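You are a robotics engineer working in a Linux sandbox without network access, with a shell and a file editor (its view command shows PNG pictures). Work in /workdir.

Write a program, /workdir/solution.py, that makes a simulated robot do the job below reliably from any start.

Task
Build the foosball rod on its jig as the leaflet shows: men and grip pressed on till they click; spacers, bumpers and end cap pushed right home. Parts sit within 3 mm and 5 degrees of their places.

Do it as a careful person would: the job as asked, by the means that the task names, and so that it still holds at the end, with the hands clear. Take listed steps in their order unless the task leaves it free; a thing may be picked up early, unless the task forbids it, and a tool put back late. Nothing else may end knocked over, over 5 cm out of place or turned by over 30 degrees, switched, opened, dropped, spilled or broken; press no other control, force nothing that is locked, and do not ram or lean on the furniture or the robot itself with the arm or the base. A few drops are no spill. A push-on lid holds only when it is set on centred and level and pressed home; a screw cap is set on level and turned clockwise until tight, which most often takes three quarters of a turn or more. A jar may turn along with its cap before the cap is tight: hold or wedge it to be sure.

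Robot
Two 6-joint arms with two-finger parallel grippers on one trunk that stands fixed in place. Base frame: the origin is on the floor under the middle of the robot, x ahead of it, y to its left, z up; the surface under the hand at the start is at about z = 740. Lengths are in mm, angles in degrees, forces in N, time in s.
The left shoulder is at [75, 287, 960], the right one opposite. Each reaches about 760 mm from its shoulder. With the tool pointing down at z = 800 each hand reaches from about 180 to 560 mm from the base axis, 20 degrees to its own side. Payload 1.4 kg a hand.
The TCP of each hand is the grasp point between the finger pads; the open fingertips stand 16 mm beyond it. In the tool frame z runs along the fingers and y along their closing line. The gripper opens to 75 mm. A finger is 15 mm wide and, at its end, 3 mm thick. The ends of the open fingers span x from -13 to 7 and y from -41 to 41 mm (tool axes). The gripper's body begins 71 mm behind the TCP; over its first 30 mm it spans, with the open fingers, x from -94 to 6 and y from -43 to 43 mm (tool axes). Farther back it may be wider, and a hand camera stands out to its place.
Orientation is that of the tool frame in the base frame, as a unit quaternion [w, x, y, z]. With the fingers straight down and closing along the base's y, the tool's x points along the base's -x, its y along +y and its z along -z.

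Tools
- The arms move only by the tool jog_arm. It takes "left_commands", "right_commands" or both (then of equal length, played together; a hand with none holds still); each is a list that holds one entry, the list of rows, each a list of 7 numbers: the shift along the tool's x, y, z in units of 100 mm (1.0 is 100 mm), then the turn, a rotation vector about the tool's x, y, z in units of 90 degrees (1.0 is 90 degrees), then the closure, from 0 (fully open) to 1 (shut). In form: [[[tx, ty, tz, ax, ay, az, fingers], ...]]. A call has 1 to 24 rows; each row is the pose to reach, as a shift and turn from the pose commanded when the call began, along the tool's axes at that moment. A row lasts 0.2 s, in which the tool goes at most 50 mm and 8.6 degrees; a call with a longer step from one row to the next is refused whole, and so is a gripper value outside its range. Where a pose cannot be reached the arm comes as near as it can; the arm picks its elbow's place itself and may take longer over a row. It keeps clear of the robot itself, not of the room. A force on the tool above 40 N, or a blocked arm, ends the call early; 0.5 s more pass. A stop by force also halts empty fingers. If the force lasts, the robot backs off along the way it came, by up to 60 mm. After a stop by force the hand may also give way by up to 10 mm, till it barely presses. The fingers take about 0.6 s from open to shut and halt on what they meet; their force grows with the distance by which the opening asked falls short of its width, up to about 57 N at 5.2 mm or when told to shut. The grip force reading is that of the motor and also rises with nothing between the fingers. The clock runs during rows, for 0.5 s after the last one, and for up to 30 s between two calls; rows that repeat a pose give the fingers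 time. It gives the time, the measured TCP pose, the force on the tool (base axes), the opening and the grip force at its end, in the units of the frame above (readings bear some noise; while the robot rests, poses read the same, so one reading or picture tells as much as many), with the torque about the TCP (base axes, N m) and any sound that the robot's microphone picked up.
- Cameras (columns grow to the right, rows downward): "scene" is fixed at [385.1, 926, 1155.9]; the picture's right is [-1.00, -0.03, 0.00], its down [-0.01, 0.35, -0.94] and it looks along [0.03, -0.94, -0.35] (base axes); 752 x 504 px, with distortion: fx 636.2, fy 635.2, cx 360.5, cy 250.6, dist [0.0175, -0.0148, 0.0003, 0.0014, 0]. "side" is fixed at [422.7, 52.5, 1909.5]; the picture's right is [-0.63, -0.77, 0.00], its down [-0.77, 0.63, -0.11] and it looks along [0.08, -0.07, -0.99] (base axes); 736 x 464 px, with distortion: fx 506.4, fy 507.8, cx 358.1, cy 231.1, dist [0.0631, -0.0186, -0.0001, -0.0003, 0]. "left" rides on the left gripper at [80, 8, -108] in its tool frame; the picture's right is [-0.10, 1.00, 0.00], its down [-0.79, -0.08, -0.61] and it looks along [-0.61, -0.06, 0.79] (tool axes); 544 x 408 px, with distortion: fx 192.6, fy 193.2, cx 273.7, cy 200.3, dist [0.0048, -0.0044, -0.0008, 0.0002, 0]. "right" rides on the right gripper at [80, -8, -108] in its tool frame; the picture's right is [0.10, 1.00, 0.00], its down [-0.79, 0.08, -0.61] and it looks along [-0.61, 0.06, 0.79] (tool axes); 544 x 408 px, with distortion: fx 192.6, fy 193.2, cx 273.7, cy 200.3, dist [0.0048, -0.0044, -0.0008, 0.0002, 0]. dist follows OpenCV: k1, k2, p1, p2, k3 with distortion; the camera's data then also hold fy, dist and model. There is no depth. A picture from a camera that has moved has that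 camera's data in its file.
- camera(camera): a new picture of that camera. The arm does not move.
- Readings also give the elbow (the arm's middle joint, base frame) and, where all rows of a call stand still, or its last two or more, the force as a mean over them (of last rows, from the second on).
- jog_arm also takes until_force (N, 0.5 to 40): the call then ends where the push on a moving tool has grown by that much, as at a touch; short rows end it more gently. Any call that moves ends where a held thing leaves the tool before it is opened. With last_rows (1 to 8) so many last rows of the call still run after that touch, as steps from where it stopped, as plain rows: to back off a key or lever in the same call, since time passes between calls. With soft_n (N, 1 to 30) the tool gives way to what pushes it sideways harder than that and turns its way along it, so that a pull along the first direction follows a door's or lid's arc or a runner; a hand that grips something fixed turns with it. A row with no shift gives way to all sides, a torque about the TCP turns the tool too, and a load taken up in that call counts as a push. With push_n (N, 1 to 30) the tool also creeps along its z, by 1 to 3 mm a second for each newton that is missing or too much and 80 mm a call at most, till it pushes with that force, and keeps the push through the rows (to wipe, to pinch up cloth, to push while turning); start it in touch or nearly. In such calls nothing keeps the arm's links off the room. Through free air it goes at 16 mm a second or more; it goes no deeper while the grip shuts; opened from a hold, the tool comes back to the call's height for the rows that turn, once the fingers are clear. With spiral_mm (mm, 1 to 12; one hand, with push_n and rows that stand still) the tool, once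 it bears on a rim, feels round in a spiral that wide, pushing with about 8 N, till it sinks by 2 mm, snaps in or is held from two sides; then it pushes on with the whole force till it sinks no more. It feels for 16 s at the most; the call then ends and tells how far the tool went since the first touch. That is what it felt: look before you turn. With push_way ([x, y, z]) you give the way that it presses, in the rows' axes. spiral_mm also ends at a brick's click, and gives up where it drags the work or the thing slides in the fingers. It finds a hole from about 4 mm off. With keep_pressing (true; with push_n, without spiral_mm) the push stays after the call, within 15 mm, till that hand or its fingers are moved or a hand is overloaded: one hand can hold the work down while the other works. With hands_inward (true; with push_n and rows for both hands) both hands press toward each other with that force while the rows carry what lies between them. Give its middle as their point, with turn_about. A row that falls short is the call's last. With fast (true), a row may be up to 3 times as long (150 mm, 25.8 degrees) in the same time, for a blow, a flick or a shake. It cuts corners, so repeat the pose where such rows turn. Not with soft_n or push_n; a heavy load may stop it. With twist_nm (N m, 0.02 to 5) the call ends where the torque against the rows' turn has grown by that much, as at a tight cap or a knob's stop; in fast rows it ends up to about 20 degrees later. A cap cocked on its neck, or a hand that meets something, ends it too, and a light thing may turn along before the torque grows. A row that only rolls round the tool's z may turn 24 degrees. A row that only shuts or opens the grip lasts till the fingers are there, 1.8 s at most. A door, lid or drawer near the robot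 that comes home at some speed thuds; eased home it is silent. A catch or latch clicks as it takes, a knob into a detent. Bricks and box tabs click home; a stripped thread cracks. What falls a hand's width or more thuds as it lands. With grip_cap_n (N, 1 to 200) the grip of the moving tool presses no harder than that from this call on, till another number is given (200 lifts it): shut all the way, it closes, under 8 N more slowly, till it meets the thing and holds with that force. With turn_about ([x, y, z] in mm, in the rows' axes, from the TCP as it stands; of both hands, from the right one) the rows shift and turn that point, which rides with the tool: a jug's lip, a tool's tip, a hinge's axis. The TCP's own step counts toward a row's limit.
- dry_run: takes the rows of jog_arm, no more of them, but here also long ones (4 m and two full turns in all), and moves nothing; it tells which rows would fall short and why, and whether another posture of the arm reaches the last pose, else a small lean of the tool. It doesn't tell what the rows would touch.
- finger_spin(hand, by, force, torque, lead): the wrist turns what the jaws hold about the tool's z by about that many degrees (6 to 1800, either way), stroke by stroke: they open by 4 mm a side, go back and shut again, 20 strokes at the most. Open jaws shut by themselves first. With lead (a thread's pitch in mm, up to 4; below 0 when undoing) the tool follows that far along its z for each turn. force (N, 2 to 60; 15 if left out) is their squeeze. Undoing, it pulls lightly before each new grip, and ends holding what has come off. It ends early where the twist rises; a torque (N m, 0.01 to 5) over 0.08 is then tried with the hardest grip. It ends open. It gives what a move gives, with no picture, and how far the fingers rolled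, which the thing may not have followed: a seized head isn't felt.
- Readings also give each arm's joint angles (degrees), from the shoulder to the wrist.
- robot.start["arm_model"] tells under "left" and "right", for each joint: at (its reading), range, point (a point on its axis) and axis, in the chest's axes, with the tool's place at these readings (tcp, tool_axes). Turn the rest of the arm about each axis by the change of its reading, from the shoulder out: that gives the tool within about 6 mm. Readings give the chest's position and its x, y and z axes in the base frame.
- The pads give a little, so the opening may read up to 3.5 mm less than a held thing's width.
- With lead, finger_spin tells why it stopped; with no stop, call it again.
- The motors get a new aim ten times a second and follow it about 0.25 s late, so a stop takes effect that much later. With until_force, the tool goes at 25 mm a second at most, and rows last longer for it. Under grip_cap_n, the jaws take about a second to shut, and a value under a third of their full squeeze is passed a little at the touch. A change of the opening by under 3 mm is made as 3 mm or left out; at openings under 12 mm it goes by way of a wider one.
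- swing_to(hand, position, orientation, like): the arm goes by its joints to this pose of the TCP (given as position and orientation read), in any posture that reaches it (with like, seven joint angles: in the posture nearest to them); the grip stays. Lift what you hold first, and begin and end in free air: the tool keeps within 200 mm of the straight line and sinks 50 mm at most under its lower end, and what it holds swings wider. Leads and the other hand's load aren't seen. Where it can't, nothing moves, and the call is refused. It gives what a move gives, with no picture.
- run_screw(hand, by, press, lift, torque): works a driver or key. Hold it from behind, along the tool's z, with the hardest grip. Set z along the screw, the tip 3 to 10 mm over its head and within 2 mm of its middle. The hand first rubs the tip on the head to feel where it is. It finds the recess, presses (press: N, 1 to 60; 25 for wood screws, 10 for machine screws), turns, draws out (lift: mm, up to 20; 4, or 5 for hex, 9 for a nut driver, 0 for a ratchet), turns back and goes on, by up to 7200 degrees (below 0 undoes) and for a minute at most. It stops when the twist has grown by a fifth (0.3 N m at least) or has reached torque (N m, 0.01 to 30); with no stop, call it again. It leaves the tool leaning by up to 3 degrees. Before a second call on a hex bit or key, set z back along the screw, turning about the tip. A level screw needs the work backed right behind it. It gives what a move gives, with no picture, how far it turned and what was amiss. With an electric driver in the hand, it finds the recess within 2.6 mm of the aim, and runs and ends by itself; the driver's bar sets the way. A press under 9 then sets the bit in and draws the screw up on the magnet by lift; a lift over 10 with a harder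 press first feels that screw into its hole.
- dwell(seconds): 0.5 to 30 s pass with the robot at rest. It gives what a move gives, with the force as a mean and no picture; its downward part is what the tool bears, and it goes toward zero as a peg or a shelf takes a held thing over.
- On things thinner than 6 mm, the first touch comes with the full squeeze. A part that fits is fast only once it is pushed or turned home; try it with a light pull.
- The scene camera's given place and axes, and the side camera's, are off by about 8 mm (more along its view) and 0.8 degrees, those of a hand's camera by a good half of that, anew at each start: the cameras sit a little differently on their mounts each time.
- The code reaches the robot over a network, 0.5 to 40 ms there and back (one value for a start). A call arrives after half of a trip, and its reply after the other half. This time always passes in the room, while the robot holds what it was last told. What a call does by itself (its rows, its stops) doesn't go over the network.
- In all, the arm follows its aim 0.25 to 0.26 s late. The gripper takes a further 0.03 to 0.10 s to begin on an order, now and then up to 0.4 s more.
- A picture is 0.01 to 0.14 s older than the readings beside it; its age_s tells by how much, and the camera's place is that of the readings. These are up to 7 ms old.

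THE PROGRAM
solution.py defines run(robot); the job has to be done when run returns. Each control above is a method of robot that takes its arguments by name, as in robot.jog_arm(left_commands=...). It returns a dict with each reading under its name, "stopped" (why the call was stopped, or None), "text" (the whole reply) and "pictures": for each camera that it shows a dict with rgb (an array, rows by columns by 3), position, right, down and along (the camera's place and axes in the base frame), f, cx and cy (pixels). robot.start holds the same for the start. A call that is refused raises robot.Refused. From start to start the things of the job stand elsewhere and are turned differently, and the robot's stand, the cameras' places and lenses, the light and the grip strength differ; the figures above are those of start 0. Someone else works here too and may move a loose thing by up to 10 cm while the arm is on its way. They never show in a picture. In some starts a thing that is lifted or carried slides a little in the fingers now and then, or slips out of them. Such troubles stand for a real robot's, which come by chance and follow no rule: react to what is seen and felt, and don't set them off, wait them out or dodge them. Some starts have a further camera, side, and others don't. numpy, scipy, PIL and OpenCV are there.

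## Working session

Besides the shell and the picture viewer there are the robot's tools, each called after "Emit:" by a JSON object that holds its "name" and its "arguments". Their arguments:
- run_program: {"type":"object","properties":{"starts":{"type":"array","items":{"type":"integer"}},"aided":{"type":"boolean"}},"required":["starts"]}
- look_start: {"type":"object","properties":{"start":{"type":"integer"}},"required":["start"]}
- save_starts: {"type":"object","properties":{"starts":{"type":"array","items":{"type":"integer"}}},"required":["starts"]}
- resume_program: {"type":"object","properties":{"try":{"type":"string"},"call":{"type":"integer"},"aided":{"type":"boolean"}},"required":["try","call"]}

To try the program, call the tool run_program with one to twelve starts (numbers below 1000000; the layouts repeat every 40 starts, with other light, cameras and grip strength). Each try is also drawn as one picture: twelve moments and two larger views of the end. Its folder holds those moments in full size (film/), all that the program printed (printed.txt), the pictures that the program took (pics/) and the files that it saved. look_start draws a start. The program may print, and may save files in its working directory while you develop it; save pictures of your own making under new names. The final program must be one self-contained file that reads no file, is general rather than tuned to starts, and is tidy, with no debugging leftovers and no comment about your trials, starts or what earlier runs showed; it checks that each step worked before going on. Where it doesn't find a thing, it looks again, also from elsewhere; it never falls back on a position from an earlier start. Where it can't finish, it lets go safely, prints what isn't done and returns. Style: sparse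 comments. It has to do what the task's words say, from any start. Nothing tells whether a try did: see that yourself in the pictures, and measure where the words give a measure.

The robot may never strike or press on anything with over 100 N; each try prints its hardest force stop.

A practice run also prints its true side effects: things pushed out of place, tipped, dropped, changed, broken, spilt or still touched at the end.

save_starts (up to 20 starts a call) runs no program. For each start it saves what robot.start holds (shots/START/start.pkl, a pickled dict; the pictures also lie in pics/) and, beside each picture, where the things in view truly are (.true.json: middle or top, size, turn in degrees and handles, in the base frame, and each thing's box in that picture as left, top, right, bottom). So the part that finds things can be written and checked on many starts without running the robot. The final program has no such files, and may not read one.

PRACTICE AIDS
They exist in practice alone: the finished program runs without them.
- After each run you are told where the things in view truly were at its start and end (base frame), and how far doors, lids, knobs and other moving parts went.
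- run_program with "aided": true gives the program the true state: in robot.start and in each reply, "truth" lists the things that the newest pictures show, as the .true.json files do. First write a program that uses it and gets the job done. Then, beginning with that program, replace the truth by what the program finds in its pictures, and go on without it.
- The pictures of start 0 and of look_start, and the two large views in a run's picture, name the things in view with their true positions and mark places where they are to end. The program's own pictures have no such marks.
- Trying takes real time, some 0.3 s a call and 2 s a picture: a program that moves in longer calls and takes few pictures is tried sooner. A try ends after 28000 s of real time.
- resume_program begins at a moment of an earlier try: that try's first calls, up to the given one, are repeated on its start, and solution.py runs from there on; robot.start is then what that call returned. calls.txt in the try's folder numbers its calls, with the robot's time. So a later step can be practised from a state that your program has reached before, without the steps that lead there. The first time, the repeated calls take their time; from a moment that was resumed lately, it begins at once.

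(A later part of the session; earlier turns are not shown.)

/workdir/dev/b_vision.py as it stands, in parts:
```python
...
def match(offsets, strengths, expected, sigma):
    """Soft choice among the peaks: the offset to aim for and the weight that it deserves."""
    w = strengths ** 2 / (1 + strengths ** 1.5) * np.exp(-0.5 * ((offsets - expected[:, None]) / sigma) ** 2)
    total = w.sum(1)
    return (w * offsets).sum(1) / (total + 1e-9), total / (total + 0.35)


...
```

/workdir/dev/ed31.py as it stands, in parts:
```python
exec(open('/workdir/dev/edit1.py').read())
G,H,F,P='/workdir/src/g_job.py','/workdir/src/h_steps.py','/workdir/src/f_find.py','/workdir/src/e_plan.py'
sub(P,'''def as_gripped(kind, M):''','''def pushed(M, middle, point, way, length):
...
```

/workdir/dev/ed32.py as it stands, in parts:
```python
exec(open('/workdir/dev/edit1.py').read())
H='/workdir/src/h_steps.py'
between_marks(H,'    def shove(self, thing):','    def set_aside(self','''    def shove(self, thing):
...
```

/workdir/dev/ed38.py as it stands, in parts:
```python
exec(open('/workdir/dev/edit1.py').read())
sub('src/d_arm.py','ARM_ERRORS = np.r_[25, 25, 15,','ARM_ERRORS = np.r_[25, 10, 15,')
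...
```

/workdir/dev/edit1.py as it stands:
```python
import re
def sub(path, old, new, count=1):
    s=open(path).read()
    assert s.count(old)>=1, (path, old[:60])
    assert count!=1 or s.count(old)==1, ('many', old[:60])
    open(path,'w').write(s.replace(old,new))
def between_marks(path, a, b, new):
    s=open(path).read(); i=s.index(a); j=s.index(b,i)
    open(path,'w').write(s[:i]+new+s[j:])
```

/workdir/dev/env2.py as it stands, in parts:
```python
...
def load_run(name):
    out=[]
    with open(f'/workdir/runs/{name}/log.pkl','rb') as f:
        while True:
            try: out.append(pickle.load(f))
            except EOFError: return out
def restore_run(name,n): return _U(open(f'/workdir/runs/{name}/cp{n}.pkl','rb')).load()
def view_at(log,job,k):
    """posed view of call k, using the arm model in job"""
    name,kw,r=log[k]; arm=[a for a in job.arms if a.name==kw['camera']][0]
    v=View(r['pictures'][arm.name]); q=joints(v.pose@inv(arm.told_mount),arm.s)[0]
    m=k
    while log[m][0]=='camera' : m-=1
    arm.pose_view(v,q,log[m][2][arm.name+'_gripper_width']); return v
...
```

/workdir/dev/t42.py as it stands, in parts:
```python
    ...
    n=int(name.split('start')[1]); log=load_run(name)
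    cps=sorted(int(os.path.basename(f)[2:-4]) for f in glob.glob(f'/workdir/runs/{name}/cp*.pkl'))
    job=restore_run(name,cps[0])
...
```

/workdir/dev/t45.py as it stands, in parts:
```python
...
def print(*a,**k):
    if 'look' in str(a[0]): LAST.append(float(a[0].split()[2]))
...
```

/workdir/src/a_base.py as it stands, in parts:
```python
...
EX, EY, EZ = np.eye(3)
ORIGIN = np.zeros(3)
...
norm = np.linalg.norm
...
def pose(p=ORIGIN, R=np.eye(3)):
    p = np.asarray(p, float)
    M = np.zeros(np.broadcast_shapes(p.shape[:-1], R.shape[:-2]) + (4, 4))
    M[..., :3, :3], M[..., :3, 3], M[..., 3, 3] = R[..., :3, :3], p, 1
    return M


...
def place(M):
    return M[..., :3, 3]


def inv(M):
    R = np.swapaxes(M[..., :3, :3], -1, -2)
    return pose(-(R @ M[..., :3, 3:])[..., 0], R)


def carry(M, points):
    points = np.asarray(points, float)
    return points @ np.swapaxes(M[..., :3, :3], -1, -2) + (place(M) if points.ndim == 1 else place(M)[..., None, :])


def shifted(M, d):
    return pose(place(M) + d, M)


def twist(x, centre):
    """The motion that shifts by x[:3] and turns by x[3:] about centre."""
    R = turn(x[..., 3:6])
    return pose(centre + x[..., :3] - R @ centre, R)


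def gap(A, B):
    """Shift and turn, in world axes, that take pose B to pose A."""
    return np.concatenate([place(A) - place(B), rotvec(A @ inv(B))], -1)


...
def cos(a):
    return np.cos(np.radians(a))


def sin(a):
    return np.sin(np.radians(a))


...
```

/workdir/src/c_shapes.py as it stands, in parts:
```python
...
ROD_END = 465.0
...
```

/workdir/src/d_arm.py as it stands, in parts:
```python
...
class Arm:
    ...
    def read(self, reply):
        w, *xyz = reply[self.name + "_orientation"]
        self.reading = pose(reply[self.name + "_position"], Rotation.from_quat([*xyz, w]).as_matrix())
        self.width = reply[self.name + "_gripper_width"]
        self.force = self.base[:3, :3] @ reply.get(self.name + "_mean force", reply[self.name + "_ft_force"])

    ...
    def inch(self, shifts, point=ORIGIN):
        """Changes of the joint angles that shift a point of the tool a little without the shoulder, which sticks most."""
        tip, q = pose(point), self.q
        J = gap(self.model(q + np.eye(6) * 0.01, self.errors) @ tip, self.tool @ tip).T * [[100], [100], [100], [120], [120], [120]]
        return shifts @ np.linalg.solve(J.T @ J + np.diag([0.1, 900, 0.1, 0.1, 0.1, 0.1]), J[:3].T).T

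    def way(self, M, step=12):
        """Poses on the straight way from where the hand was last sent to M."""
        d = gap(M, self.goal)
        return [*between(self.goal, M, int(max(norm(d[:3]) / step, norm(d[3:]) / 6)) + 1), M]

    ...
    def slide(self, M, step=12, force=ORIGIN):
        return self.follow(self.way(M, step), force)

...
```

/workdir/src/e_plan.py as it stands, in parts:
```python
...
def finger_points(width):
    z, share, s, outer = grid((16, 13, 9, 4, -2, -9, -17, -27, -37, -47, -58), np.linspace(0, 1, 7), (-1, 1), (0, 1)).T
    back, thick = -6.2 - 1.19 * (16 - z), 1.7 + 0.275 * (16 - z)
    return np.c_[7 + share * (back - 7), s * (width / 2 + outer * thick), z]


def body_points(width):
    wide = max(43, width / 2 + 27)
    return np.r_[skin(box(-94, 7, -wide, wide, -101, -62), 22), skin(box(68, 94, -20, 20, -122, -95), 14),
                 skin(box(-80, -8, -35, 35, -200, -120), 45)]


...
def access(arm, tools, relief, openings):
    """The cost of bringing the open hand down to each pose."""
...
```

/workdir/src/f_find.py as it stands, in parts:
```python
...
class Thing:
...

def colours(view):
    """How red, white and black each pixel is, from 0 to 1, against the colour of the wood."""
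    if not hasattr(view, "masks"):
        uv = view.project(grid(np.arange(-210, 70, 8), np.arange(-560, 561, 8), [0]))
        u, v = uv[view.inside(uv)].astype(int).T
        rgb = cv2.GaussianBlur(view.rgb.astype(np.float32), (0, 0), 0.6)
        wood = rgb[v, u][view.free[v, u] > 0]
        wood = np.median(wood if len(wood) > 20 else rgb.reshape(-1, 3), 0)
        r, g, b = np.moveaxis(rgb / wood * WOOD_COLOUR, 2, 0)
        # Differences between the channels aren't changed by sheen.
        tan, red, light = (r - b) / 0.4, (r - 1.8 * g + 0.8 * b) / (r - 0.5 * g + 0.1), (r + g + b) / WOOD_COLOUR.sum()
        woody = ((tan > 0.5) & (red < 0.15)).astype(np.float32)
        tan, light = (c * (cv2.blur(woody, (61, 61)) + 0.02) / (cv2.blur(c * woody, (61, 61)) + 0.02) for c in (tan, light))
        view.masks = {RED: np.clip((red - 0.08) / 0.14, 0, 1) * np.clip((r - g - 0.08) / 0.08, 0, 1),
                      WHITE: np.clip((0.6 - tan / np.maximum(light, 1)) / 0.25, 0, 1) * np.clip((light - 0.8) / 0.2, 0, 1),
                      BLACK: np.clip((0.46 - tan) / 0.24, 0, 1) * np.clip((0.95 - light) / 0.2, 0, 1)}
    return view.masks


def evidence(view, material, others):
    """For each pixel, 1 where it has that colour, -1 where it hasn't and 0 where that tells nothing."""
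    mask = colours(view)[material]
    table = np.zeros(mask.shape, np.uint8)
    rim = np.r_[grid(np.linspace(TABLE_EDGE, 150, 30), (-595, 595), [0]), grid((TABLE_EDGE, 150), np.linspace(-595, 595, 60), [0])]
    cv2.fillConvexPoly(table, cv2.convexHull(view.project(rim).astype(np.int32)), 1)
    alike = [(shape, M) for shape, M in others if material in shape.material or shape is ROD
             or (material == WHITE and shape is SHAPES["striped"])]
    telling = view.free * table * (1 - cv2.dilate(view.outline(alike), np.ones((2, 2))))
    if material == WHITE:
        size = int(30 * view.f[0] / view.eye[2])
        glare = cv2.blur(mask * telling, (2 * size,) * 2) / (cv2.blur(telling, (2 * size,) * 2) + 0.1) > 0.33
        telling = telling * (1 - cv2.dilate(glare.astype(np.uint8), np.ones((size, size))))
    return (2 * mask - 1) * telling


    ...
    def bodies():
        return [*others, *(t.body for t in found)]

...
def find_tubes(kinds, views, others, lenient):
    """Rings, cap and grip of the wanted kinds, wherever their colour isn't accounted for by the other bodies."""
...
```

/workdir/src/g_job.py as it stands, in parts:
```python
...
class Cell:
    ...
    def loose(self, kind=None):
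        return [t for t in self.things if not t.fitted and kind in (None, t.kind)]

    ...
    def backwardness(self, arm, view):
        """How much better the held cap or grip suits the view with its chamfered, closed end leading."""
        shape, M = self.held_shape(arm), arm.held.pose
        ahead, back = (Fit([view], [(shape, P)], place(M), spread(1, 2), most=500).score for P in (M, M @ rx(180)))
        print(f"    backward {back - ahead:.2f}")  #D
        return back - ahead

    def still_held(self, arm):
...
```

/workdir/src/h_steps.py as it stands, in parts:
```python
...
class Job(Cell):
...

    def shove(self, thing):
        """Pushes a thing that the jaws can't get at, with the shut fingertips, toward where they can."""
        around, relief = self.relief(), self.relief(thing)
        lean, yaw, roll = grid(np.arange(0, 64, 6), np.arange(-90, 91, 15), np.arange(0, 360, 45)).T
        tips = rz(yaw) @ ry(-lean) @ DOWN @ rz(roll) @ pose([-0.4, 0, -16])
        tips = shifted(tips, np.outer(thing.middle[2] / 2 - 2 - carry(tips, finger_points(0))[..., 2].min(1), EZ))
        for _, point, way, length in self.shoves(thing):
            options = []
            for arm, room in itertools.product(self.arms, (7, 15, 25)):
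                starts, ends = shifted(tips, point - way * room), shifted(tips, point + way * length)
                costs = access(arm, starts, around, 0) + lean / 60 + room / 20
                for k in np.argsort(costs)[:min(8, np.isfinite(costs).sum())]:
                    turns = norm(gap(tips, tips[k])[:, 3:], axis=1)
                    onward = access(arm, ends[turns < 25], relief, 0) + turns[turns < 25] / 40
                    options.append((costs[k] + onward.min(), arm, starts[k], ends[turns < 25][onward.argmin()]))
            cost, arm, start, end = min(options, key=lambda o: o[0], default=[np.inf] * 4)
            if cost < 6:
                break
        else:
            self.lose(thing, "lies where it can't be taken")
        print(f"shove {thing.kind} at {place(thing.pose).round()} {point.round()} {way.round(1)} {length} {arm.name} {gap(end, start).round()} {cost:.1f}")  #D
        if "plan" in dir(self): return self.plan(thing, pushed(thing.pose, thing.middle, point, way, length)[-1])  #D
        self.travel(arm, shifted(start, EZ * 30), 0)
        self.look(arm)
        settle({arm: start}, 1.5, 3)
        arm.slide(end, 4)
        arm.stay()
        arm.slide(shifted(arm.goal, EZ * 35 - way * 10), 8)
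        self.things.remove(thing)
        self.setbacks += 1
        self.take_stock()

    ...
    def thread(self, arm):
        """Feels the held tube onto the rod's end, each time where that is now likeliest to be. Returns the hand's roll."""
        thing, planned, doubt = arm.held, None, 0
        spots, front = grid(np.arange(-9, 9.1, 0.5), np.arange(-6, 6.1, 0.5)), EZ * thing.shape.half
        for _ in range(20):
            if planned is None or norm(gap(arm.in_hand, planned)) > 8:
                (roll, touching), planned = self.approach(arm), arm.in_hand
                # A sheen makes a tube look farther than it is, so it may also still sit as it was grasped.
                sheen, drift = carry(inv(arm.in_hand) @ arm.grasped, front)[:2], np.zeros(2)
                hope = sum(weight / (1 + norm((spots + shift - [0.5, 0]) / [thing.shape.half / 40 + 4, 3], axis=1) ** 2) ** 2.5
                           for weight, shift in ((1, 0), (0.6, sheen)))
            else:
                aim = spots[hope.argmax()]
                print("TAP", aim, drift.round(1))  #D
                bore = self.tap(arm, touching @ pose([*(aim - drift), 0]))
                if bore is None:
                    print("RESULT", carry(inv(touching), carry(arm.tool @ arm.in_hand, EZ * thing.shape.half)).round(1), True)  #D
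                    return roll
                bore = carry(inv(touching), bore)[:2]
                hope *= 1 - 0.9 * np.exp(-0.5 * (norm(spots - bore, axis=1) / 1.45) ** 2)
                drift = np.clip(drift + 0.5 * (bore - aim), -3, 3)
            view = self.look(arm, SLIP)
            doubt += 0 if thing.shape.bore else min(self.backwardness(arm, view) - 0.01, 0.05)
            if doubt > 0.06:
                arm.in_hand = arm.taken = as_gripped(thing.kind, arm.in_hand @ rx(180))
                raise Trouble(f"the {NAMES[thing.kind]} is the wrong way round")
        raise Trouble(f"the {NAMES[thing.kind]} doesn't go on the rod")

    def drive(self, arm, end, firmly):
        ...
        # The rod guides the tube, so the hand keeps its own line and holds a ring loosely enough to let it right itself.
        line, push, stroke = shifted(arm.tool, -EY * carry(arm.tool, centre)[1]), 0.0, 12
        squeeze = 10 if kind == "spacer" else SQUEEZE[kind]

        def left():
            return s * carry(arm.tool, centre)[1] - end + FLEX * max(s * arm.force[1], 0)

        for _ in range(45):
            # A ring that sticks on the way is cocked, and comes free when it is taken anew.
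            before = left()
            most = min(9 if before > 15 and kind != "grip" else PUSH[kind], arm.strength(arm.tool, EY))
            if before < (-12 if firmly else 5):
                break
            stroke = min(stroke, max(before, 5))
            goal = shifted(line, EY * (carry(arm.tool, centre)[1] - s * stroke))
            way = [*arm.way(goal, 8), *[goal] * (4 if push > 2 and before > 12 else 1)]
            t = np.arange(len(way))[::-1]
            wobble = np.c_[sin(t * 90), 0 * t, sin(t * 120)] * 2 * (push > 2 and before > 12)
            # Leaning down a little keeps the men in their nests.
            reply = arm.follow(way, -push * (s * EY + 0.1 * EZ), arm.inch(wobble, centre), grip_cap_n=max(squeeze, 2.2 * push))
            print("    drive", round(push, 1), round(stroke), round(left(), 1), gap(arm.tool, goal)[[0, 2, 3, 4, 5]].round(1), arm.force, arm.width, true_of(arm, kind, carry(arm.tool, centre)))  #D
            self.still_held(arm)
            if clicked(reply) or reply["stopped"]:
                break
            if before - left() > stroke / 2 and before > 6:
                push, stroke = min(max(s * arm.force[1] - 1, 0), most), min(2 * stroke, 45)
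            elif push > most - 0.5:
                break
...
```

```bash
cd /workdir; grep -v "^    travel\|^    settle\|look right\|look left\|   shell \[\|TRUE" runs/038_start189/log.txt | awk '/^grip at|^restage grip/{p=1} p' | cut -c1-170 | head -120; grep "grip" runs/038_start189/log.txt | grep "tube\|cradled" | head; grep -h backward runs/03[5-8]_start*/log.txt | awk '{print $NF}' | sort -n | uniq -c | tr '\n' ';'
```

```text
grip at [-121. -395.   31.] [-0.  1.  0.] right grasp 202 cost 2.6
    [pic 742]    travel [-0.1 -0.8 -3.1  0.1 -0.3 -0.5]
    refind 0.66 110 [ 0.2 -0.1  0.2 -0.   0.   0.3]
    refind 0.64 134 [ 0.   0.2  0.  -0.6  0.  -0.2]
    gripped 33.7 0 [-2.2 -0.9 -2.   0.5  1.1  0.4]
    [pic 753]    in hand 0 0.71 74 [-0.4 -0.1 -0.9  0.1 -0.9 -0.2] 0.71 0.71 0.71 0.70 0.70
    [pic 755]    in hand 0 0.40 77 [ 0.4  0.   0.9 -0.  -0.   0.1] 0.40 0.41 0.41 0.42 0.44
    backward 0.02
TAP [0.5 0. ] [0. 0.]
    [pic 758]    in hand 0 0.40 77 [ 0.4  0.   0.9 -0.  -0.   0.1] 0.40 0.41 0.40
    before [-0.7  0.1  0.5] [-0.    1.    0.01]
    enter 2.5 1.6 [ 1.43 -3.07 -1.05] 28.9 
    bore [-0.8  0.3  3. ] [-1.3 -0.4 60. ]
    enter 5.5 3.3 [ 1.32 -3.26 -1.95] 28.9 
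    enter 9.0 2.8 [ 0.48 -8.66 -2.8 ] 28.9 
    [pic 763]    in hand 0 0.40 77 [ 0.4  0.1  0.8 -0.  -0.1  0.1] 0.40 0.40 0.40 0.39 0.45
    backward 0.06
TAP [2. 0.] [-0.6 -0.2]
    [pic 768]    in hand 0 0.41 77 [ 0.3 -0.   1.1 -0.  -0.1  0.1] 0.41 0.41 0.41
    before [ 0.4  1.5 -0.1] [ 0.  1. -0.]
    enter 2.5 1.4 [-0.9  -1.59 -1.91] 28.9 
    bore [4.5 1.6 2.2] [-0.6  4.1 59.2]
    enter 5.5 1.5 [-0.46 -4.58 -2.05] 28.9 
    enter 9.0 2.6 [-0.32 -6.7  -0.47] 28.9 
    [pic 773]    in hand 0 0.40 77 [ 0.4  0.   0.9 -0.  -0.1  0.1] 0.40 0.40 0.34 0.42 0.43
    backward 0.03
Trouble with the right grip: the grip is the wrong way round.
== checkpoint 773 t=1099.3 cpu=106
    stage at [-121.  -395.    30.6] [ 69. -69.  70.] 0.2895075775673509
    [pic 779]    in hand 0 0.56 68 [-0.3 -0.4  1.8 -0.2  3.4  0.5] 0.56 0.56 0.65 0.69 0.70
    refind 0.66 105 [ 0.9 -0.2 -2.4  1.6  0.2  0. ]
missing []
grip at [-120. -394.   31.] [ 0. -1. -0.] right grasp 194 cost 2.5
    [pic 801]    travel [ 0.9 -0.4  0.9 -0.1 -0.2  0.1]
    refind 0.66 111 [-0.3  2.6 -0.   0.1  0.   0.1]
    refind 0.62 139 [-0.1 -3.8  0.1  0.6  0.   0.1]
    gripped 32.6 0 [-3.8 -1.  -2.2 -0.4  1.3 -0.6]
    [pic 814]    in hand 0 0.67 67 [ 0.1 -0.1  0.7  0.   0.1 -0. ] 0.67 0.67 0.67 0.69 0.68
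    [pic 817]    in hand 0 0.41 64 [ 0.  -0.   0.9 -0.   0.8  0. ] 0.41 0.42 0.42 0.53 0.55
    backward 0.05
TAP [0.5 0. ] [0. 0.]
    [pic 822]    in hand 0 0.42 64 [ 0.1 -0.   0.9 -0.   0.8  0. ] 0.42 0.42 0.43
    before [ 0.4  1.4 -0.3] [-0.  1.  0.]
    enter 2.5 0.5 [-0.87 -2.8  -0.52] 32.2 
    bore [3.1 2.8 1.8] [-0.3  4.2 58.8]
    enter 5.5 0.4 [ 0.17 -6.3  -0.27] 32.2 
    enter 9.0 1.9 [-1.01 -7.7  -0.78] 32.2 
    [pic 827]    in hand 0 0.44 67 [-0.1 -0.1  0.7  0.   1.4 -0. ] 0.44 0.44 0.44 0.53 0.52
    backward 0.01
TAP [0.5 0. ] [-0.2  2.1]
    [pic 829]    in hand 0 0.45 67 [-0.  -0.1  0.6  0.   1.4 -0. ] 0.45 0.45 0.44
    before [-0.9  0.4 -0.8] [-0.  1.  0.]
    [pic 832]    in hand 0 0.43 67 [ 0.  -0.1  0.7  0.   0.7 -0. ] 0.43 0.44 0.44
    before [-0.1  0.7 -0.1] [ 0.01  1.   -0.01]
    enter 2.5 -0.4 [ 1.85 -4.56 -1.27] 32.2 
    bore [0.3 1.2 1.8] [-1.3  3.2 58.8]
    enter 5.5 0.7 [ 0.16 -5.79 -0.87] 32.2 
    enter 9.0 1.2 [-0.8  -8.9  -0.69] 32.2 
    [pic 837]    in hand 0 0.45 65 [-0.  -0.1  0.9  0.   0.9 -0. ] 0.45 0.44 0.44 0.51 0.51
    backward 0.01
TAP [ 1.5 -0.5] [-0.7  2.7]
    [pic 842]    in hand 2 0.51 82 [ 0.2 -0.1  1.5  0.  -1.  -0.1] 0.44 0.45 0.51
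    before [ 0.9  1.7 -3. ] [ 0.02  1.   -0.02]
    [pic 847]    in hand 0 0.43 62 [-0.1  0.   0.1  0.  -0.4 -0. ] 0.43 0.43 0.43
    before [-0.7  3.4 -3.1] [-0.  1.  0.]
    [pic 851]    in hand 0 0.49 83 [-0.1 -0.   0.3  0.  -0.  -0. ] 0.49 0.43 0.43
    before [-0.1  0.6 -0.1] [-0.01  1.    0.01]
    enter 2.5 1.6 [ 0.22 -3.08 -1.84] 32.2 
    bore [ 3.5 -2.7  3. ] [ 2.2  3.7 60. ]
    enter 5.5 1.9 [ 0.76 -5.38 -1.17] 32.2 
    enter 9.0 2.9 [ 0.09 -8.09 -0.69] 32.2 
    [pic 856]    in hand 0 0.49 83 [-0.1 -0.   0.4 -0.   0.   0. ] 0.49 0.49 0.49 0.48 0.31
    backward 0.02
TAP [ 1.  -0.5] [0.7 3. ]
    [pic 861]    in hand 0 0.50 82 [-0.   0.   0.2  0.  -0.1 -0. ] 0.50 0.49 0.43
    before [-0.7  1.7 -1.9] [-0.  1.  0.]
    [pic 865]    in hand 0 0.50 82 [-0.   0.   0.2  0.  -0.1 -0. ] 0.50 0.50 0.44
    before [-0.7  1.6 -0.6] [-0.  1.  0.]
    enter 2.5 0.2 [-0.77 -3.4  -0.83] 32.2 
    bore [-1.  -1.   1.8] [-0.2  2.1 58.8]
    enter 5.5 0.6 [ 0.14 -5.17 -2.56] 32.2 
    enter 9.0 0.4 [  0.5  -10.46  -2.92] 32.2 
    [pic 870]    in hand 0 0.50 83 [-0.1 -0.   0.5 -0.  -0.  -0. ] 0.50 0.50 0.45 0.47 0.26
    backward 0.02
Trouble with the right grip: the grip is the wrong way round.
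== checkpoint 870 t=1249.9 cpu=113
    stage at [-121.  -395.    30.6] [ 68. -68.  70.] 0.28562773295396293
    [pic 876]    in hand 0 0.74 76 [-0.   0.  -0.6 -0.1  0.2  0.2] 0.74 0.74 0.74 0.74 0.75
    refind 0.68 110 [-0.2 -0.1  0.7  0.1 -0.4  0.1]
    rod 0.41 1489 [-0.8  0.2 -0.7 -0.   0.2 -0.1] pins 0 0 0.00 at [-0.8  0.2 -0.2 -0.   0.2 -0.1]
missing []
grip at [-121. -395.   31.] [ 0. -1.  0.] right grasp 194 cost 2.5
    [pic 903]    travel [ 0.3  0.   0.2 -0.3  0.  -0. ]
    refind 0.72 112 [-0.5  0.   0.2  0.8  0.1  0.5]
    refind 0.69 138 [ 0.2 -0.8  0.   0.6  0.  -0.2]
    gripped 32.2 0 [-4.2  0.5 -2.  -0.   1.  -0.2]
    [pic 915]    in hand 0 0.76 83 [ 0.3 -0.1  1.1 -0.1 -0.9  0.3] 0.76 0.76 0.76 0.76 0.76
    [pic 918]    in hand 0 0.54 83 [ 0.4 -0.   1.8  0.  -0.9 -0.1] 0.54 0.48 0.54 0.50 0.61
    backward -0.01
TAP [0. 0.] [0. 0.]
    [pic 922]    in hand 0 0.53 83 [ 0.4  0.   1.8  0.  -1.  -0.1] 0.53 0.46 0.53
    before [-1.   1.5 -0.1] [0. 1. 0.]
    [pic 926]    in hand 0 0.53 83 [ 0.4  0.   1.7  0.  -1.  -0.1] 0.53 0.46 0.47
    before [-0.3  1.1  0.6] [ 0.  1. -0.]
    enter 2.5 5.0 [-1.18 -2.41 -0.82] 29.2 
    bore [-0.7 -1.   6.1] [ 0.2 -1.2 63.1]
    enter 5.5 18.7 [-0.18 -1.7  -0.62] 31.8 
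RESULT [ 0.9 -1.7 76.5] True
    drive 0.0 12 62.1 [ 1.1  0.3 -0.4  0.  -1.3] [-0.21 -2.09 -0.12] 31.8 
    drive 3.0 8 61.1 [ 0.9 -0.1 -0.3 -0.2 -0.8] [-0.75 -3.91  0.26] 31.8 
    drive 6.0 8 59.5 [ 0.7  0.3 -0.2  0.4 -0.7] [-0.72 -6.41  0.13] 31.8 
    drive 9.0 8 58.1 [ 0.7  0.7 -0.  -0.  -0.8] [ 1.12 -9.59  0.08] 31.8 
    drive 12.0 8 54.8 [ 0.1  0.5  0.   0.5 -0.8] [  0.64 -11.     0.67] 31.8 
    drive 15.0 8 49.8 [-0.1  0.6  0.1  0.3 -0.3] [  0.19 -14.42   1.73] 31.8 
    HEARD 935 heard: snap
    drive 13.4 16 -2.7 [-2.9  1.5  2.6  0.8  2.8] [ 4.28 -7.14 -1.12] 31.4 
    refind 0.59 120 [ 0.5  1.2  0.5 -0.2 -0.1  0.1]
    left at [   0.5 -440.3   47.9] True
== checkpoint 940 t=1367.3 cpu=119
    rod 0.42 1478 [-0.8  0.2 -0.7 -0.   0.2 -0.1] pins 0 0 0.00 at [-0.8  0.2 -0.2 -0.   0.2 -0.1]
   tube [-120. -372.   26.] grip [-121. -395.   31.] [-0.  1.  0.] area 1460 fit 0.66 230
   tube [-120. -372.   26.] grip [-121. -395.   32.] [-0.    1.    0.01] area 2709 fit 0.64 380
      1 -0.15;      1 -0.14;      1 -0.13;      1 -0.12;      4 -0.10;      8 -0.09;      8 -0.08;      8 -0.07;     13 -0.06;     17 -0.05;     32 -0.04;     28 -0.03;     38 -0.02;     18 -0.01;      4 -0.00;      4 0.00;      7 0.01;      8 0.02;      2 0.03;      3 0.04;      2 0.05;      3 0.06;
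```

```bash
cd /workdir; python3 - <<'EOF'
import glob,re
for kind in ('grip','cap'):
  for f in sorted(glob.glob('/workdir/runs/03[2-8]_start*/log.txt')):
    L=open(f).read().splitlines(); cur=None; out=[]
    for l in L:
        m=re.match(r'(spacer|bumper|cap|grip) at (.*) (left|right) grasp (\d+)',l)
        if m: cur=dict(k=m.group(1),g=int(m.group(4)),w=None,b=[],res='?',gw=None); out.append(cur)
        elif cur is None: continue
        elif l.startswith('    gripped') and cur['gw'] is None: cur['gw']=l.split()[1]
        elif l.startswith('    enter') and cur['w'] is None: cur['w']=l.split(']')[1].split()[0]
        elif 'backward' in l: cur['b'].append(l.split()[-1])
        elif l.startswith('RESULT') and cur['res']=='?': cur['res']='ON'
        elif l.startswith('Trouble') and cur['res']=='?': cur['res']=l[-25:]
    for c in out:
        if c['k']==kind: print(kind,f.split('/')[-2][:3],f.split('/')[-2][9:],c['g'],c['gw'],c['w'],' '.join(c['b'][:6]),c['res'])
EOF
```

```text
grip 032 103 203 29.1 29.1 -0.01 ON
grip 032 104 202 35.7 29.1 -0.06 ON
grip 032 106 205 28.8 31.7 0.10 0.06 p is the wrong way round.
grip 032 106 193 29.8 29.7 0.04 -0.02 -0.01 ON
grip 032 107 202 33.7 29.4 -0.01 ON
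grip 032 108 202 33.2 29.6 0.00 0.01 0.01 -0.04 ON
grip 032 109 202 33.1 29.3 -0.02 -0.03 -0.02 -0.04 ON
grip 032 116 10 33.2 29.3 -0.02 -0.05 ON
grip 032 122 10 32.3 29.2 -0.08 ON
grip 032 123 11 31.1 29.0 -0.06 ON
grip 032 124 202 32.4 29.2 -0.04 ON
grip 034 128 203 29.1 29.1 0.00 ON
grip 034 130 202 32.4 29.5 -0.05 ON
grip 034 131 202 32.9 29.2 -0.08 ON
grip 034 132 202 29.0 28.9 -0.09 ON
grip 034 134 203 29.4 29.1 -0.05 -0.05 ON
grip 034 135 202 32.9 29.2 -0.11 ON
grip 034 137 106 29.4 29.4 -0.07 -0.07 ON
grip 034 139 10 30.6 31.7 -0.07 ON
grip 034 142 202 32.4 29.2 -0.07 -0.05 ON
grip 034 143 202 33.6 29.3 -0.02 ON
grip 034 145 202 33.9 29.4 -0.05 -0.06 -0.04 -0.03 -0.00 -0.05 ON
grip 035 160 202 30.4 29.1 -0.02 0.04 0.02 0.06 p is the wrong way round.
grip 035 160 215 29.8 32.6 0.04 0.06 p is the wrong way round.
grip 035 160 22 31.4 28.8 -0.06 ON
grip 035 161 203 32.6 28.6 -0.02 -0.03 ON
grip 035 162 10 32.6 29.3 -0.02 -0.01 -0.02 -0.01 -0.01 -0.02 ON
grip 035 163 10 31.1 29.2 -0.09 ON
grip 035 164 202 30.7 28.9 -0.05 -0.04 -0.04 ON
grip 035 165 202 33.3 29.6 -0.06 -0.06 -0.05 ON
grip 035 166 10 32.2 29.1 -0.05 -0.07 ON
grip 035 167 10 32.8 29.5 -0.07 ON
grip 035 168 202 33.2 28.8 -0.01 ON
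grip 035 170 202 35.3 29.4 -0.02 0.02 0.02 -0.02 ON
grip 035 171 202 32.5 29.4 -0.04 -0.05 -0.05 -0.06 ON
grip 036 173 203 29.5 29.6 -0.01 -0.02 -0.02 -0.04 -0.02 -0.02 ip doesn't go on the rod.
grip 036 173 193 28.9 28.9 -0.03 -0.03 -0.03 -0.02 -0.03 -0.02 ip doesn't go on the rod.
grip 036 173 192 28.9 28.9 -0.04 -0.03 -0.04 -0.05 -0.04 -0.04 ip doesn't go on the rod.
grip 036 173 215 29.9 29.9 -0.02 -0.03 -0.02 -0.02 -0.03 -0.03 ip doesn't go on the rod.
grip 036 173 194 29.4 29.1 -0.03 -0.03 -0.04 -0.03 -0.04 -0.04 ip doesn't go on the rod.
grip 036 173 131 29.6 29.6 0.04 0.02 0.00 0.01 0.05 p is the wrong way round.
grip 036 173 193 29.0 29.0 -0.02 -0.01 -0.01 -0.02 -0.02 -0.01 ON
grip 036 174 203 29.2 28.9 -0.04 ON
grip 036 175 202 30.0 28.8 -0.02 -0.03 -0.02 -0.02 -0.01 -0.01 ip doesn't go on the rod.
grip 036 175 193 29.6 29.6 0.03 ON
grip 036 176 202 33.4 28.9 -0.04 -0.04 ON
grip 036 177 106 31.8 29.5 0.01 ON
grip 036 180 202 33.7 29.4 0.01 -0.00 ON
grip 036 181 202 32.7 29.2 -0.03 ON
grip 036 182 202 33.5 29.1 -0.03 -0.01 -0.02 ON
grip 036 183 202 31.9 29.1 -0.04 ON
grip 036 184 202 30.7 28.7 -0.06 -0.03 -0.04 -0.05 -0.04 -0.04 ON
grip 038 185 203 29.0 29.0 -0.05 ON
grip 038 186 203 29.1 29.1 -0.00 0.02 ON
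grip 038 187 202 34.9 29.5 -0.02 -0.02 -0.03 -0.03 -0.02 -0.02 ON
grip 038 188 202 32.9 29.4 0.01 -0.01 ON
grip 038 189 202 33.7 28.9 0.02 0.06 0.03 p is the wrong way round.
grip 038 189 194 32.6 32.2 0.05 0.01 0.01 0.02 0.02 p is the wrong way round.
grip 038 189 194 32.2 29.2 -0.01 ON
grip 038 190 202 32.9 29.2 -0.05 -0.04 ON
grip 038 191 203 29.2 29.0 -0.06 ON
grip 038 193 59 29.2 29.2 -0.05 -0.02 ON
grip 038 212 202 31.3 28.8 -0.04 -0.04 -0.06 -0.03 -0.06 ON
grip 038 219 10 32.1 29.2 -0.06 ON
cap 032 103 109 22.7 21.6 -0.06 ON
cap 032 104 109 22.6 22.6 -0.08 ON
cap 032 106 109 21.8 21.8 -0.12 -0.15 ON
cap 032 107 109 26.1 None  ?
cap 032 107 107 22.8 24.4 -0.04 ON
cap 032 108 13 21.8 24.0 -0.12 ON
cap 032 109 109 23.2 23.9 -0.05 ON
cap 032 116 13 23.5 23.9 -0.12 ON
cap 032 122 13 22.5 24.1 -0.13 ON
cap 032 123 109 22.7 23.9 -0.08 ON
cap 032 124 13 22.1 21.4 -0.08 ON
cap 034 128 109 21.8 23.8 -0.08 ON
cap 034 130 109 23.0 23.8 -0.09 ON
cap 034 131 109 22.2 24.1 -0.08 ON
cap 034 132 13 23.4 24.2 -0.10 ON
cap 034 134 109 21.8 21.6 -0.06 -0.06 -0.07 ON
cap 034 135 109 23.6 23.9 -0.06 ON
cap 034 137 13 23.5 24.1 -0.09 ON
cap 034 139 13 25.9 23.8 0.05 0.07 p is the wrong way round.
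cap 034 139 97 23.8 22.3 -0.09 -0.09 -0.10 ON
cap 034 142 110 26.1 23.0 -0.11 ON
cap 034 143 109 22.3 24.1 -0.07 ON
cap 034 145 109 21.8 23.7 -0.10 ON
cap 035 160 109 22.4 23.7 -0.08 ON
cap 035 161 109 22.7 23.8 -0.07 ON
cap 035 162 13 23.4 23.9 -0.12 ON
cap 035 163 109 21.7 21.7 -0.08 ON
cap 035 164 13 23.4 23.9 -0.15 ON
cap 035 165 109 22.8 21.4 -0.07 ON
cap 035 166 109 21.8 23.8 -0.08 ON
cap 035 167 109 23.0 23.8 -0.04 ON
cap 035 168 109 21.7 21.7 -0.09 ON
cap 035 170 109 23.3 None  ?
cap 035 170 110 26.6 22.3 -0.10 -0.10 -0.09 -0.08 ON
cap 035 171 109 22.3 23.9 -0.08 ON
cap 036 173 109 21.6 23.9 -0.07 ON
cap 036 174 109 22.9 24.1 -0.09 ON
cap 036 175 109 22.8 23.2 -0.09 ON
cap 036 176 109 22.0 22.0 -0.08 -0.08 ON
cap 036 177 13 23.2 24.0 -0.14 ON
cap 036 180 109 22.8 23.8 -0.06 ON
cap 036 181 110 26.2 22.4 -0.07 ON
cap 036 182 109 21.7 23.9 -0.10 ON
cap 036 183 109 22.2 23.9 -0.07 ON
cap 036 184 109 22.0 22.0 -0.06 ON
cap 038 185 109 22.5 23.5 -0.09 ON
cap 038 186 109 23.1 23.9 -0.07 ON
cap 038 187 109 25.8 23.9 -0.05 ON
cap 038 188 13 23.6 23.8 -0.09 ON
cap 038 189 109 22.9 24.1 -0.10 ON
cap 038 190 109 23.2 24.0 -0.04 ON
cap 038 191 13 22.8 23.9 -0.08 ON
cap 038 193 109 21.4 24.2 -0.06 ON
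cap 038 212 13 23.6 24.2 -0.13 ON
cap 038 219 108 21.8 23.8 -0.09 ON
```

```bash
cd /workdir; cat > dev/e39.py <<'EOF'
exec(open('/workdir/dev/edit1.py').read())
H='/workdir/src/h_steps.py'; G='/workdir/src/g_job.py'; F='/workdir/src/f_find.py'
sub(F,"""BLACK: np.clip((0.46 - tan) / 0.24, 0, 1) * np.clip((0.95 - light) / 0.2, 0, 1)}""",
      """BLACK: np.clip((0.46 - np.minimum(tan, 1.5 * light)) / 0.24, 0, 1) * np.clip((0.95 - light) / 0.2, 0, 1)}""")
sub(G,'''        """How much better the held cap or grip suits the view with its chamfered, closed end leading."""
''','''        """Evidence that the held cap or grip leads with its closed end, which is chamfered and doesn't give in the jaws."""
''')
sub(G,"""        return back - ahead
""","""        return min(back - ahead, 0.06) + (0.01 if arm.width > 2 * shape.radius - 1.5 else -0.04)
""")
sub(H,"doubt += 0 if thing.shape.bore else min(self.backwardness(arm, view) - 0.01, 0.05)","doubt += 0 if thing.shape.bore else self.backwardness(arm, view)")
sub(H,"if doubt > 0.06:","if doubt > 0.075:")
sub(H,'''            # A ring that sticks on the way is cocked, and comes free when it is taken anew.
''','')
sub(H,'''            way = [*arm.way(goal, 8), *[goal] * (4 if push > 2 and before > 12 else 1)]
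            t = np.arange(len(way))[::-1]
            wobble = np.c_[sin(t * 90), 0 * t, sin(t * 120)] * 2 * (push > 2 and before > 12)
''','''            way, wobble = [*arm.way(goal, 8), goal], 0
            if push > 2 and before > 12 and arm.held.shape.bore:
                # A ring that sticks on the way is cocked, and comes free when it is rocked round or else taken anew.
                t = np.arange(9) * 45
                way[-1:] = [*twist(np.c_[np.zeros((9, 3)), cos(t), 0 * t, sin(t)] * 2.8, carry(goal, centre)) @ goal, goal]
            elif push > 2 and before > 12:
                way += [goal] * 3
                t = np.arange(len(way))[::-1]
                wobble = arm.inch(np.c_[sin(t * 90), 0 * t, sin(t * 120)] * 2, centre)
''')
sub(H,"-push * (s * EY + 0.1 * EZ), arm.inch(wobble, centre), grip_cap_n","-push * (s * EY + 0.1 * EZ), wobble, grip_cap_n")
sub(H,'''    def shove(self, thing):
        """Pushes a thing that the jaws can't get at, with the shut fingertips, toward where they can."""
        around, relief = self.relief(), self.relief(thing)
''','''    def meets_rod(self, tools, shift):
        """Whether the shut hand would meet the rod when shifted like that from each pose."""
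        poses = inv(self.rod.pose) @ shifted(tools, np.linspace(ORIGIN, shift, 7)[:, None])
        x, y, z = np.moveaxis(carry(poses, np.r_[finger_points(0)[1::2], body_points(0)[::2]]), -1, 0)
        return ((np.hypot(x, z) < 11) & (np.abs(y) < ROD_END + 3)).any((0, 2))

    def shove(self, thing):
        """Pushes a thing that the jaws can't get at, with the shut fingertips, toward where they can."""
        around, floor = self.relief(), self.relief(thing, self.rod)
''')
sub(H,'''            options = []
            for arm, room in itertools.product(self.arms, (7, 15, 25)):
                starts, ends = shifted(tips, point - way * room), shifted(tips, point + way * length)
                costs = access(arm, starts, around, 0) + lean / 60 + room / 20
                for k in np.argsort(costs)[:min(8, np.isfinite(costs).sum())]:
                    turns = norm(gap(tips, tips[k])[:, 3:], axis=1)
                    onward = access(arm, ends[turns < 25], relief, 0) + turns[turns < 25] / 40
''','''            options, clear = [], ~self.meets_rod(shifted(tips, point), way * length)
            for arm, room in itertools.product(self.arms, (7, 15, 25)):
                starts, ends = shifted(tips, point - way * room), shifted(tips, point + way * length)
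                costs = np.where(clear, access(arm, starts, around, 0) + lean / 60 + room / 20, np.inf)
                for k in np.argsort(costs)[:min(8, np.isfinite(costs).sum())]:
                    turns = np.where(clear, norm(gap(tips, tips[k])[:, 3:], axis=1), np.inf)
                    onward = access(arm, ends[turns < 25], floor, 0) + turns[turns < 25] / 40
''')
sub(H,"arm.slide(shifted(arm.goal, EZ * 35 - way * 10), 8)","arm.slide(shifted(start, EZ * 12), 8)")
EOF
python3 dev/e39.py; cat dev/c1.py | head -70; ls dev
```

```text
# offline planner test with true poses
exec(open('/workdir/dev/env2.py').read())
V='-v' in sys.argv; _p=print
def print(*a,**k):
    if V: _p(*a,**k)
class R0:
    class Refused(Exception): pass
    def __init__(s,n): s.start=shot(n)
class Sim(Job):
    log=None
    def pick(self,arm,thing,grasp,opening):
        self.log.append(f"{thing.kind[:2]}{arm.name[0]}"); arm.held=thing; arm.in_hand=arm.taken=as_gripped(thing.kind,inv(grasp)); arm.goal=arm.source=thing.pose@grasp
        self.worst=min(self.worst,arm.solve(arm.goal)[1])
    def take(self,arm,thing,grasp,opening): self.pick(arm,thing,grasp,opening)
    def put_down(self,arm,spot):
        t=arm.held; t.pose=spot if t.kind in TUBES else laid_flat(t.kind,spot); arm.held=None; self.log[-1]+='~' if t.kind in TUBES or spot[2,2]>0.99 else '^'
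    def seat_shell(self,arm,seat):
        self.worst=min(self.worst,arm.solve(seat@inv(arm.in_hand))[1])
        arm.held.pose,arm.held.fitted,arm.held=seat,True,None
    def fit_rod(self):
        try: Job.fit_rod(self)
        except StopIteration: self.rod.fitted,self.rod.pose=True,ROD_SEAT
    def travel(self,arm,*a):
        if not self.rod.fitted: raise StopIteration
    def plan(self,thing,d): thing.pose=d; self.log.append('SHOVE')
    def thread(self,arm):
        roll,cost=self.threading(arm,arm.held.kind,arm.in_hand,ROD_END+arm.held.shape.half+25); self.log[-1]+=f'{cost:.0f}'; return roll
    def drive(self,arm,end,firmly):
        t=arm.held; t.pose=on_rod(arm.s,end,0); t.fitted=firmly; arm.held=None; raise StopIteration
Arm.view=lambda s:None
Arm.locate=lambda s,*a:None
def sim(n,seed=0):
    job=Sim(R0(n)); J=jig_truth(n); job.log=[]; job.worst=999; rng=np.random.default_rng(seed*100+n)
    for a in job.arms:
        a.base=inv(pose(J)); 
        if seed: a.errors[6:18]=rng.standard_normal(12)*ARM_ERRORS[6:18]*0.8
        a.stay()
    for u in truth(n):
        c=np.array(u['centre'])-J; w=u['name']
        if 'shell' in w:
            k=w.split()[0]; job.things.append(Thing(k,pose(c,rz(u['yaw']+90))@pose(-MIDDLES[k])))
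        for k in ('spacer','bumper','cap'):
            if k in w:
                s=np.sign(c[1]); inc=norm(c-np.array(CRADLES[k])*[1,s,1])<4
                a=-s*EY if inc else np.array([0,sin(u['tilt']),cos(u['tilt'])]) if 0<u['tilt']%180<60 else np.array([-sin(u['tilt'])*sin(u['yaw']),sin(u['tilt'])*cos(u['yaw']),cos(u['tilt'])]) if u['tilt'] in (90,180,0) else np.array([0,1.,0])
                job.things.append(Thing(k,along(c,a)))
    job.things.append(Thing('grip',along(np.array(CRADLES['grip'])*[1,-1,1],EY)))
    return job
def play_out(job,until=None):
    for _ in range(45):
        if not job.undone() or job.undone()[0][0]==until: return 'ok'
        try: job.undone()[0][1]()
        except StopIteration: pass
        except Trouble as t: return f'FAIL {job.undone()[0][0]}: {t}'
    return 'LOOP '+job.undone()[0][0]
if sys.argv[0].endswith('c1.py'):
    args=[a for a in sys.argv[1:] if a[0]!='-']
    for n in map(int,args[1:]):
        t0=time.time(); job=sim(n,int(args[0])); r=play_out(job)
        _p(n,int(jig_truth(n)[0]),r,f'{time.time()-t0:.0f}s spare {job.worst:.0f} n={len(job.log)} stage={sum("~" in l for l in job.log)}+{sum("^" in l for l in job.log)}',' '.join(l for l in job.log if V or l[:2] not in ('pl','st')),flush=True)
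a1.py
a2.py
a3.py
a4.py
a5.py
a6.py
a_base.py
b1.py
b2.py
b_vision.py
ba.py
ba1.pkl
c1.py
c18.py
c_kin.py
dbg.py
e1.py
e2.py
e3.py
e39.py
e4.py
e4b.py
e5.py
e6.py
ed30.py
ed31.py
ed32.py
ed33.py
ed34.py
ed35.py
ed36.py
ed37.py
ed38.py
edit1.py
env.py
env2.py
ex1.py
ex2.py
ex3.py
ex4.py
geo.py
kin.py
m1.py
m2.py
ov.py
pic.py
pp.py
pr.sh
r1.py
r2.py
r3.py
r4.py
r5.py
r7.py
r8.py
rect.py
s1.py
s7.py
s8.py
s9.py
t1.py
t10.py
t2.py
t3.py
t4.py
t40.py
t41.py
t42.py
t43.py
t44.py
t45.py
t46.py
t5.py
t6.py
t7.py
t9.py
u1.py
u2.py
u3.py
u4.py
u5.py
u6.py
u7.py
u8.py
v1.py
v2.py
v3.py
v4.py
v5.py
v6.py
w1.py
w2.py
w3.py
w4.py
wl.py
x1.py
x10.py
x11.py
x2.py
x3.py
x4.py
x5.py
x6.py
x7.py
x8.py
x9.py
y1.py
y2.py
y3.py
z_dev.py
```

```bash
cd /workdir; cat > dev/m3.py <<'EOF'
exec(open('/workdir/dev/env2.py').read())
_p=print
def print(*a,**k): pass
new=colours
src=open('/workdir/src_bak_038/f_find.py').read(); exec(src[src.index('def colours'):src.index('def evidence')]); old=colours
for name in sys.argv[1:]:
    log=load_run(name); n=int(name[9:]); cp=min(int(f.split('cp')[-1][:-4]) for f in glob.glob(f'/workdir/runs/{name}/cp*.pkl')); job=restore_run(name,cp)
    out=[]
    for colours in (old,new):
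        views=[view_at(log,job,k) for k in range(1,cp+1) if log[k][0]=='camera']
        others=job.bodies([t for t in job.things if t.kind in ('bumper','cap','grip')])
        out.append(find_tubes(['bumper','bumper','cap','grip'],views,others,False))
    s=[]
    for a in out[0]:
        b=min((t for t in out[1] if t.kind==a.kind),key=lambda t:norm(place(t.pose)-place(a.pose)),default=None)
        s.append(f"{a.kind[0]}:"+('none' if b is None else f"{norm(place(a.pose)-place(b.pose)):.1f}/{np.degrees(np.arccos(min(1,abs(a.pose[:3,2]@b.pose[:3,2]) if a.kind=='bumper' else a.pose[:3,2]@b.pose[:3,2]))):.0f}"))
    _p(name,len(out[0]),len(out[1]),*s,flush=True)
EOF
cat > dev/m4.py <<'EOF'
exec(open('/workdir/dev/env2.py').read())
name='038_start192'; log=load_run(name); job=restore_run(name,630)
for ks in (range(580,591,2),[*range(580,591,2),*range(596,607,2)],[*range(580,591,2),*range(596,607,2),*range(612,627,2)]):
    views=[view_at(log,job,k) for k in ks]
    print([(t.kind,place(t.pose).round(),t.pose[:3,2].round(2)) for t in find_tubes(['bumper'],views,job.bodies(),False)])
name='038_start213'; job=restore_run(name,976); t=job.loose('bumper')[0]
job.plan=lambda thing,d: print('->',place(d))
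t0=time.time(); job.shove(t); print(time.time()-t0)
EOF
export OMP_NUM_THREADS=1; (timeout 200 python3 dev/m3.py $(ls runs | grep ^038) > /tmp/m3.txt 2>&1 &) ; timeout 150 python3 dev/m4.py; timeout 100 python3 dev/c1.py -v 0 33 | grep -i "shove\|^33"; cat /tmp/m3.txt
```

```text
   tube [ -60. -508.   12.] bumper [ -66. -507.   16.] [-0.59  0.13 -0.8 ] area -81 fit 0.53 266
   tube [ -72. -504.   12.] bumper [ -68. -507.   14.] [-0.79 -0.15 -0.6 ] area -67 fit 0.47 228
   tube [ -48. -512.   12.] bumper [ -63. -510.   12.] [ 0.55 -0.27  0.79] area -117 fit 0.46 274
[]
   tube [ -68. -504.   12.] bumper [ -68. -508.   13.] [0.17 0.98 0.02] area 191 fit 0.44 233
[('bumper', array([ -68., -508.,   14.]), array([0.17, 0.98, 0.  ]))]
   tube [ -64. -508.   12.] bumper [ -65. -509.   12.] [0.02 1.   0.01] area 55 fit 0.47 276
   tube [ -76. -504.   12.] bumper [ -65. -509.   12.] [0.08 1.   0.04] area 46 fit 0.46 208
   tube [ -52. -512.   12.] bumper [ -66. -506.   14.] [-0.26 -0.95  0.16] area 45 fit 0.39 273
[]
shove bumper at [   6. -448.   10.] [  18. -455.    0.] [-0.9  0.5  0. ] 50 right [-56.  32.   0.   0.   0.   0.] 2.8
-> [ -37.31 -423.37   10.  ]
0.977485179901123
shove striped at [  10. -386.    0.] [  26. -385.    0.] [-0.9  0.5  0. ] 75 right [-82.  50.   2.  -0.  18.   0.] 5.3
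33 695 LOOP the last check 10s spare 13 n=22 stage=4+1 plr plr pll pll~ pll pll~ plr SHOVE str^ str str stl str str~ stl spl1 spr2 bul~ bul1 bur2 cal2 grr4
038_start185 4 4 g:0.0/0 b:0.0/0 b:0.0/0 c:0.0/0
038_start186 4 4 g:0.2/0 b:0.0/0 c:0.0/0 b:0.0/0
038_start187 4 4 g:0.0/0 c:2.6/97 b:0.0/0 b:2.2/19
```

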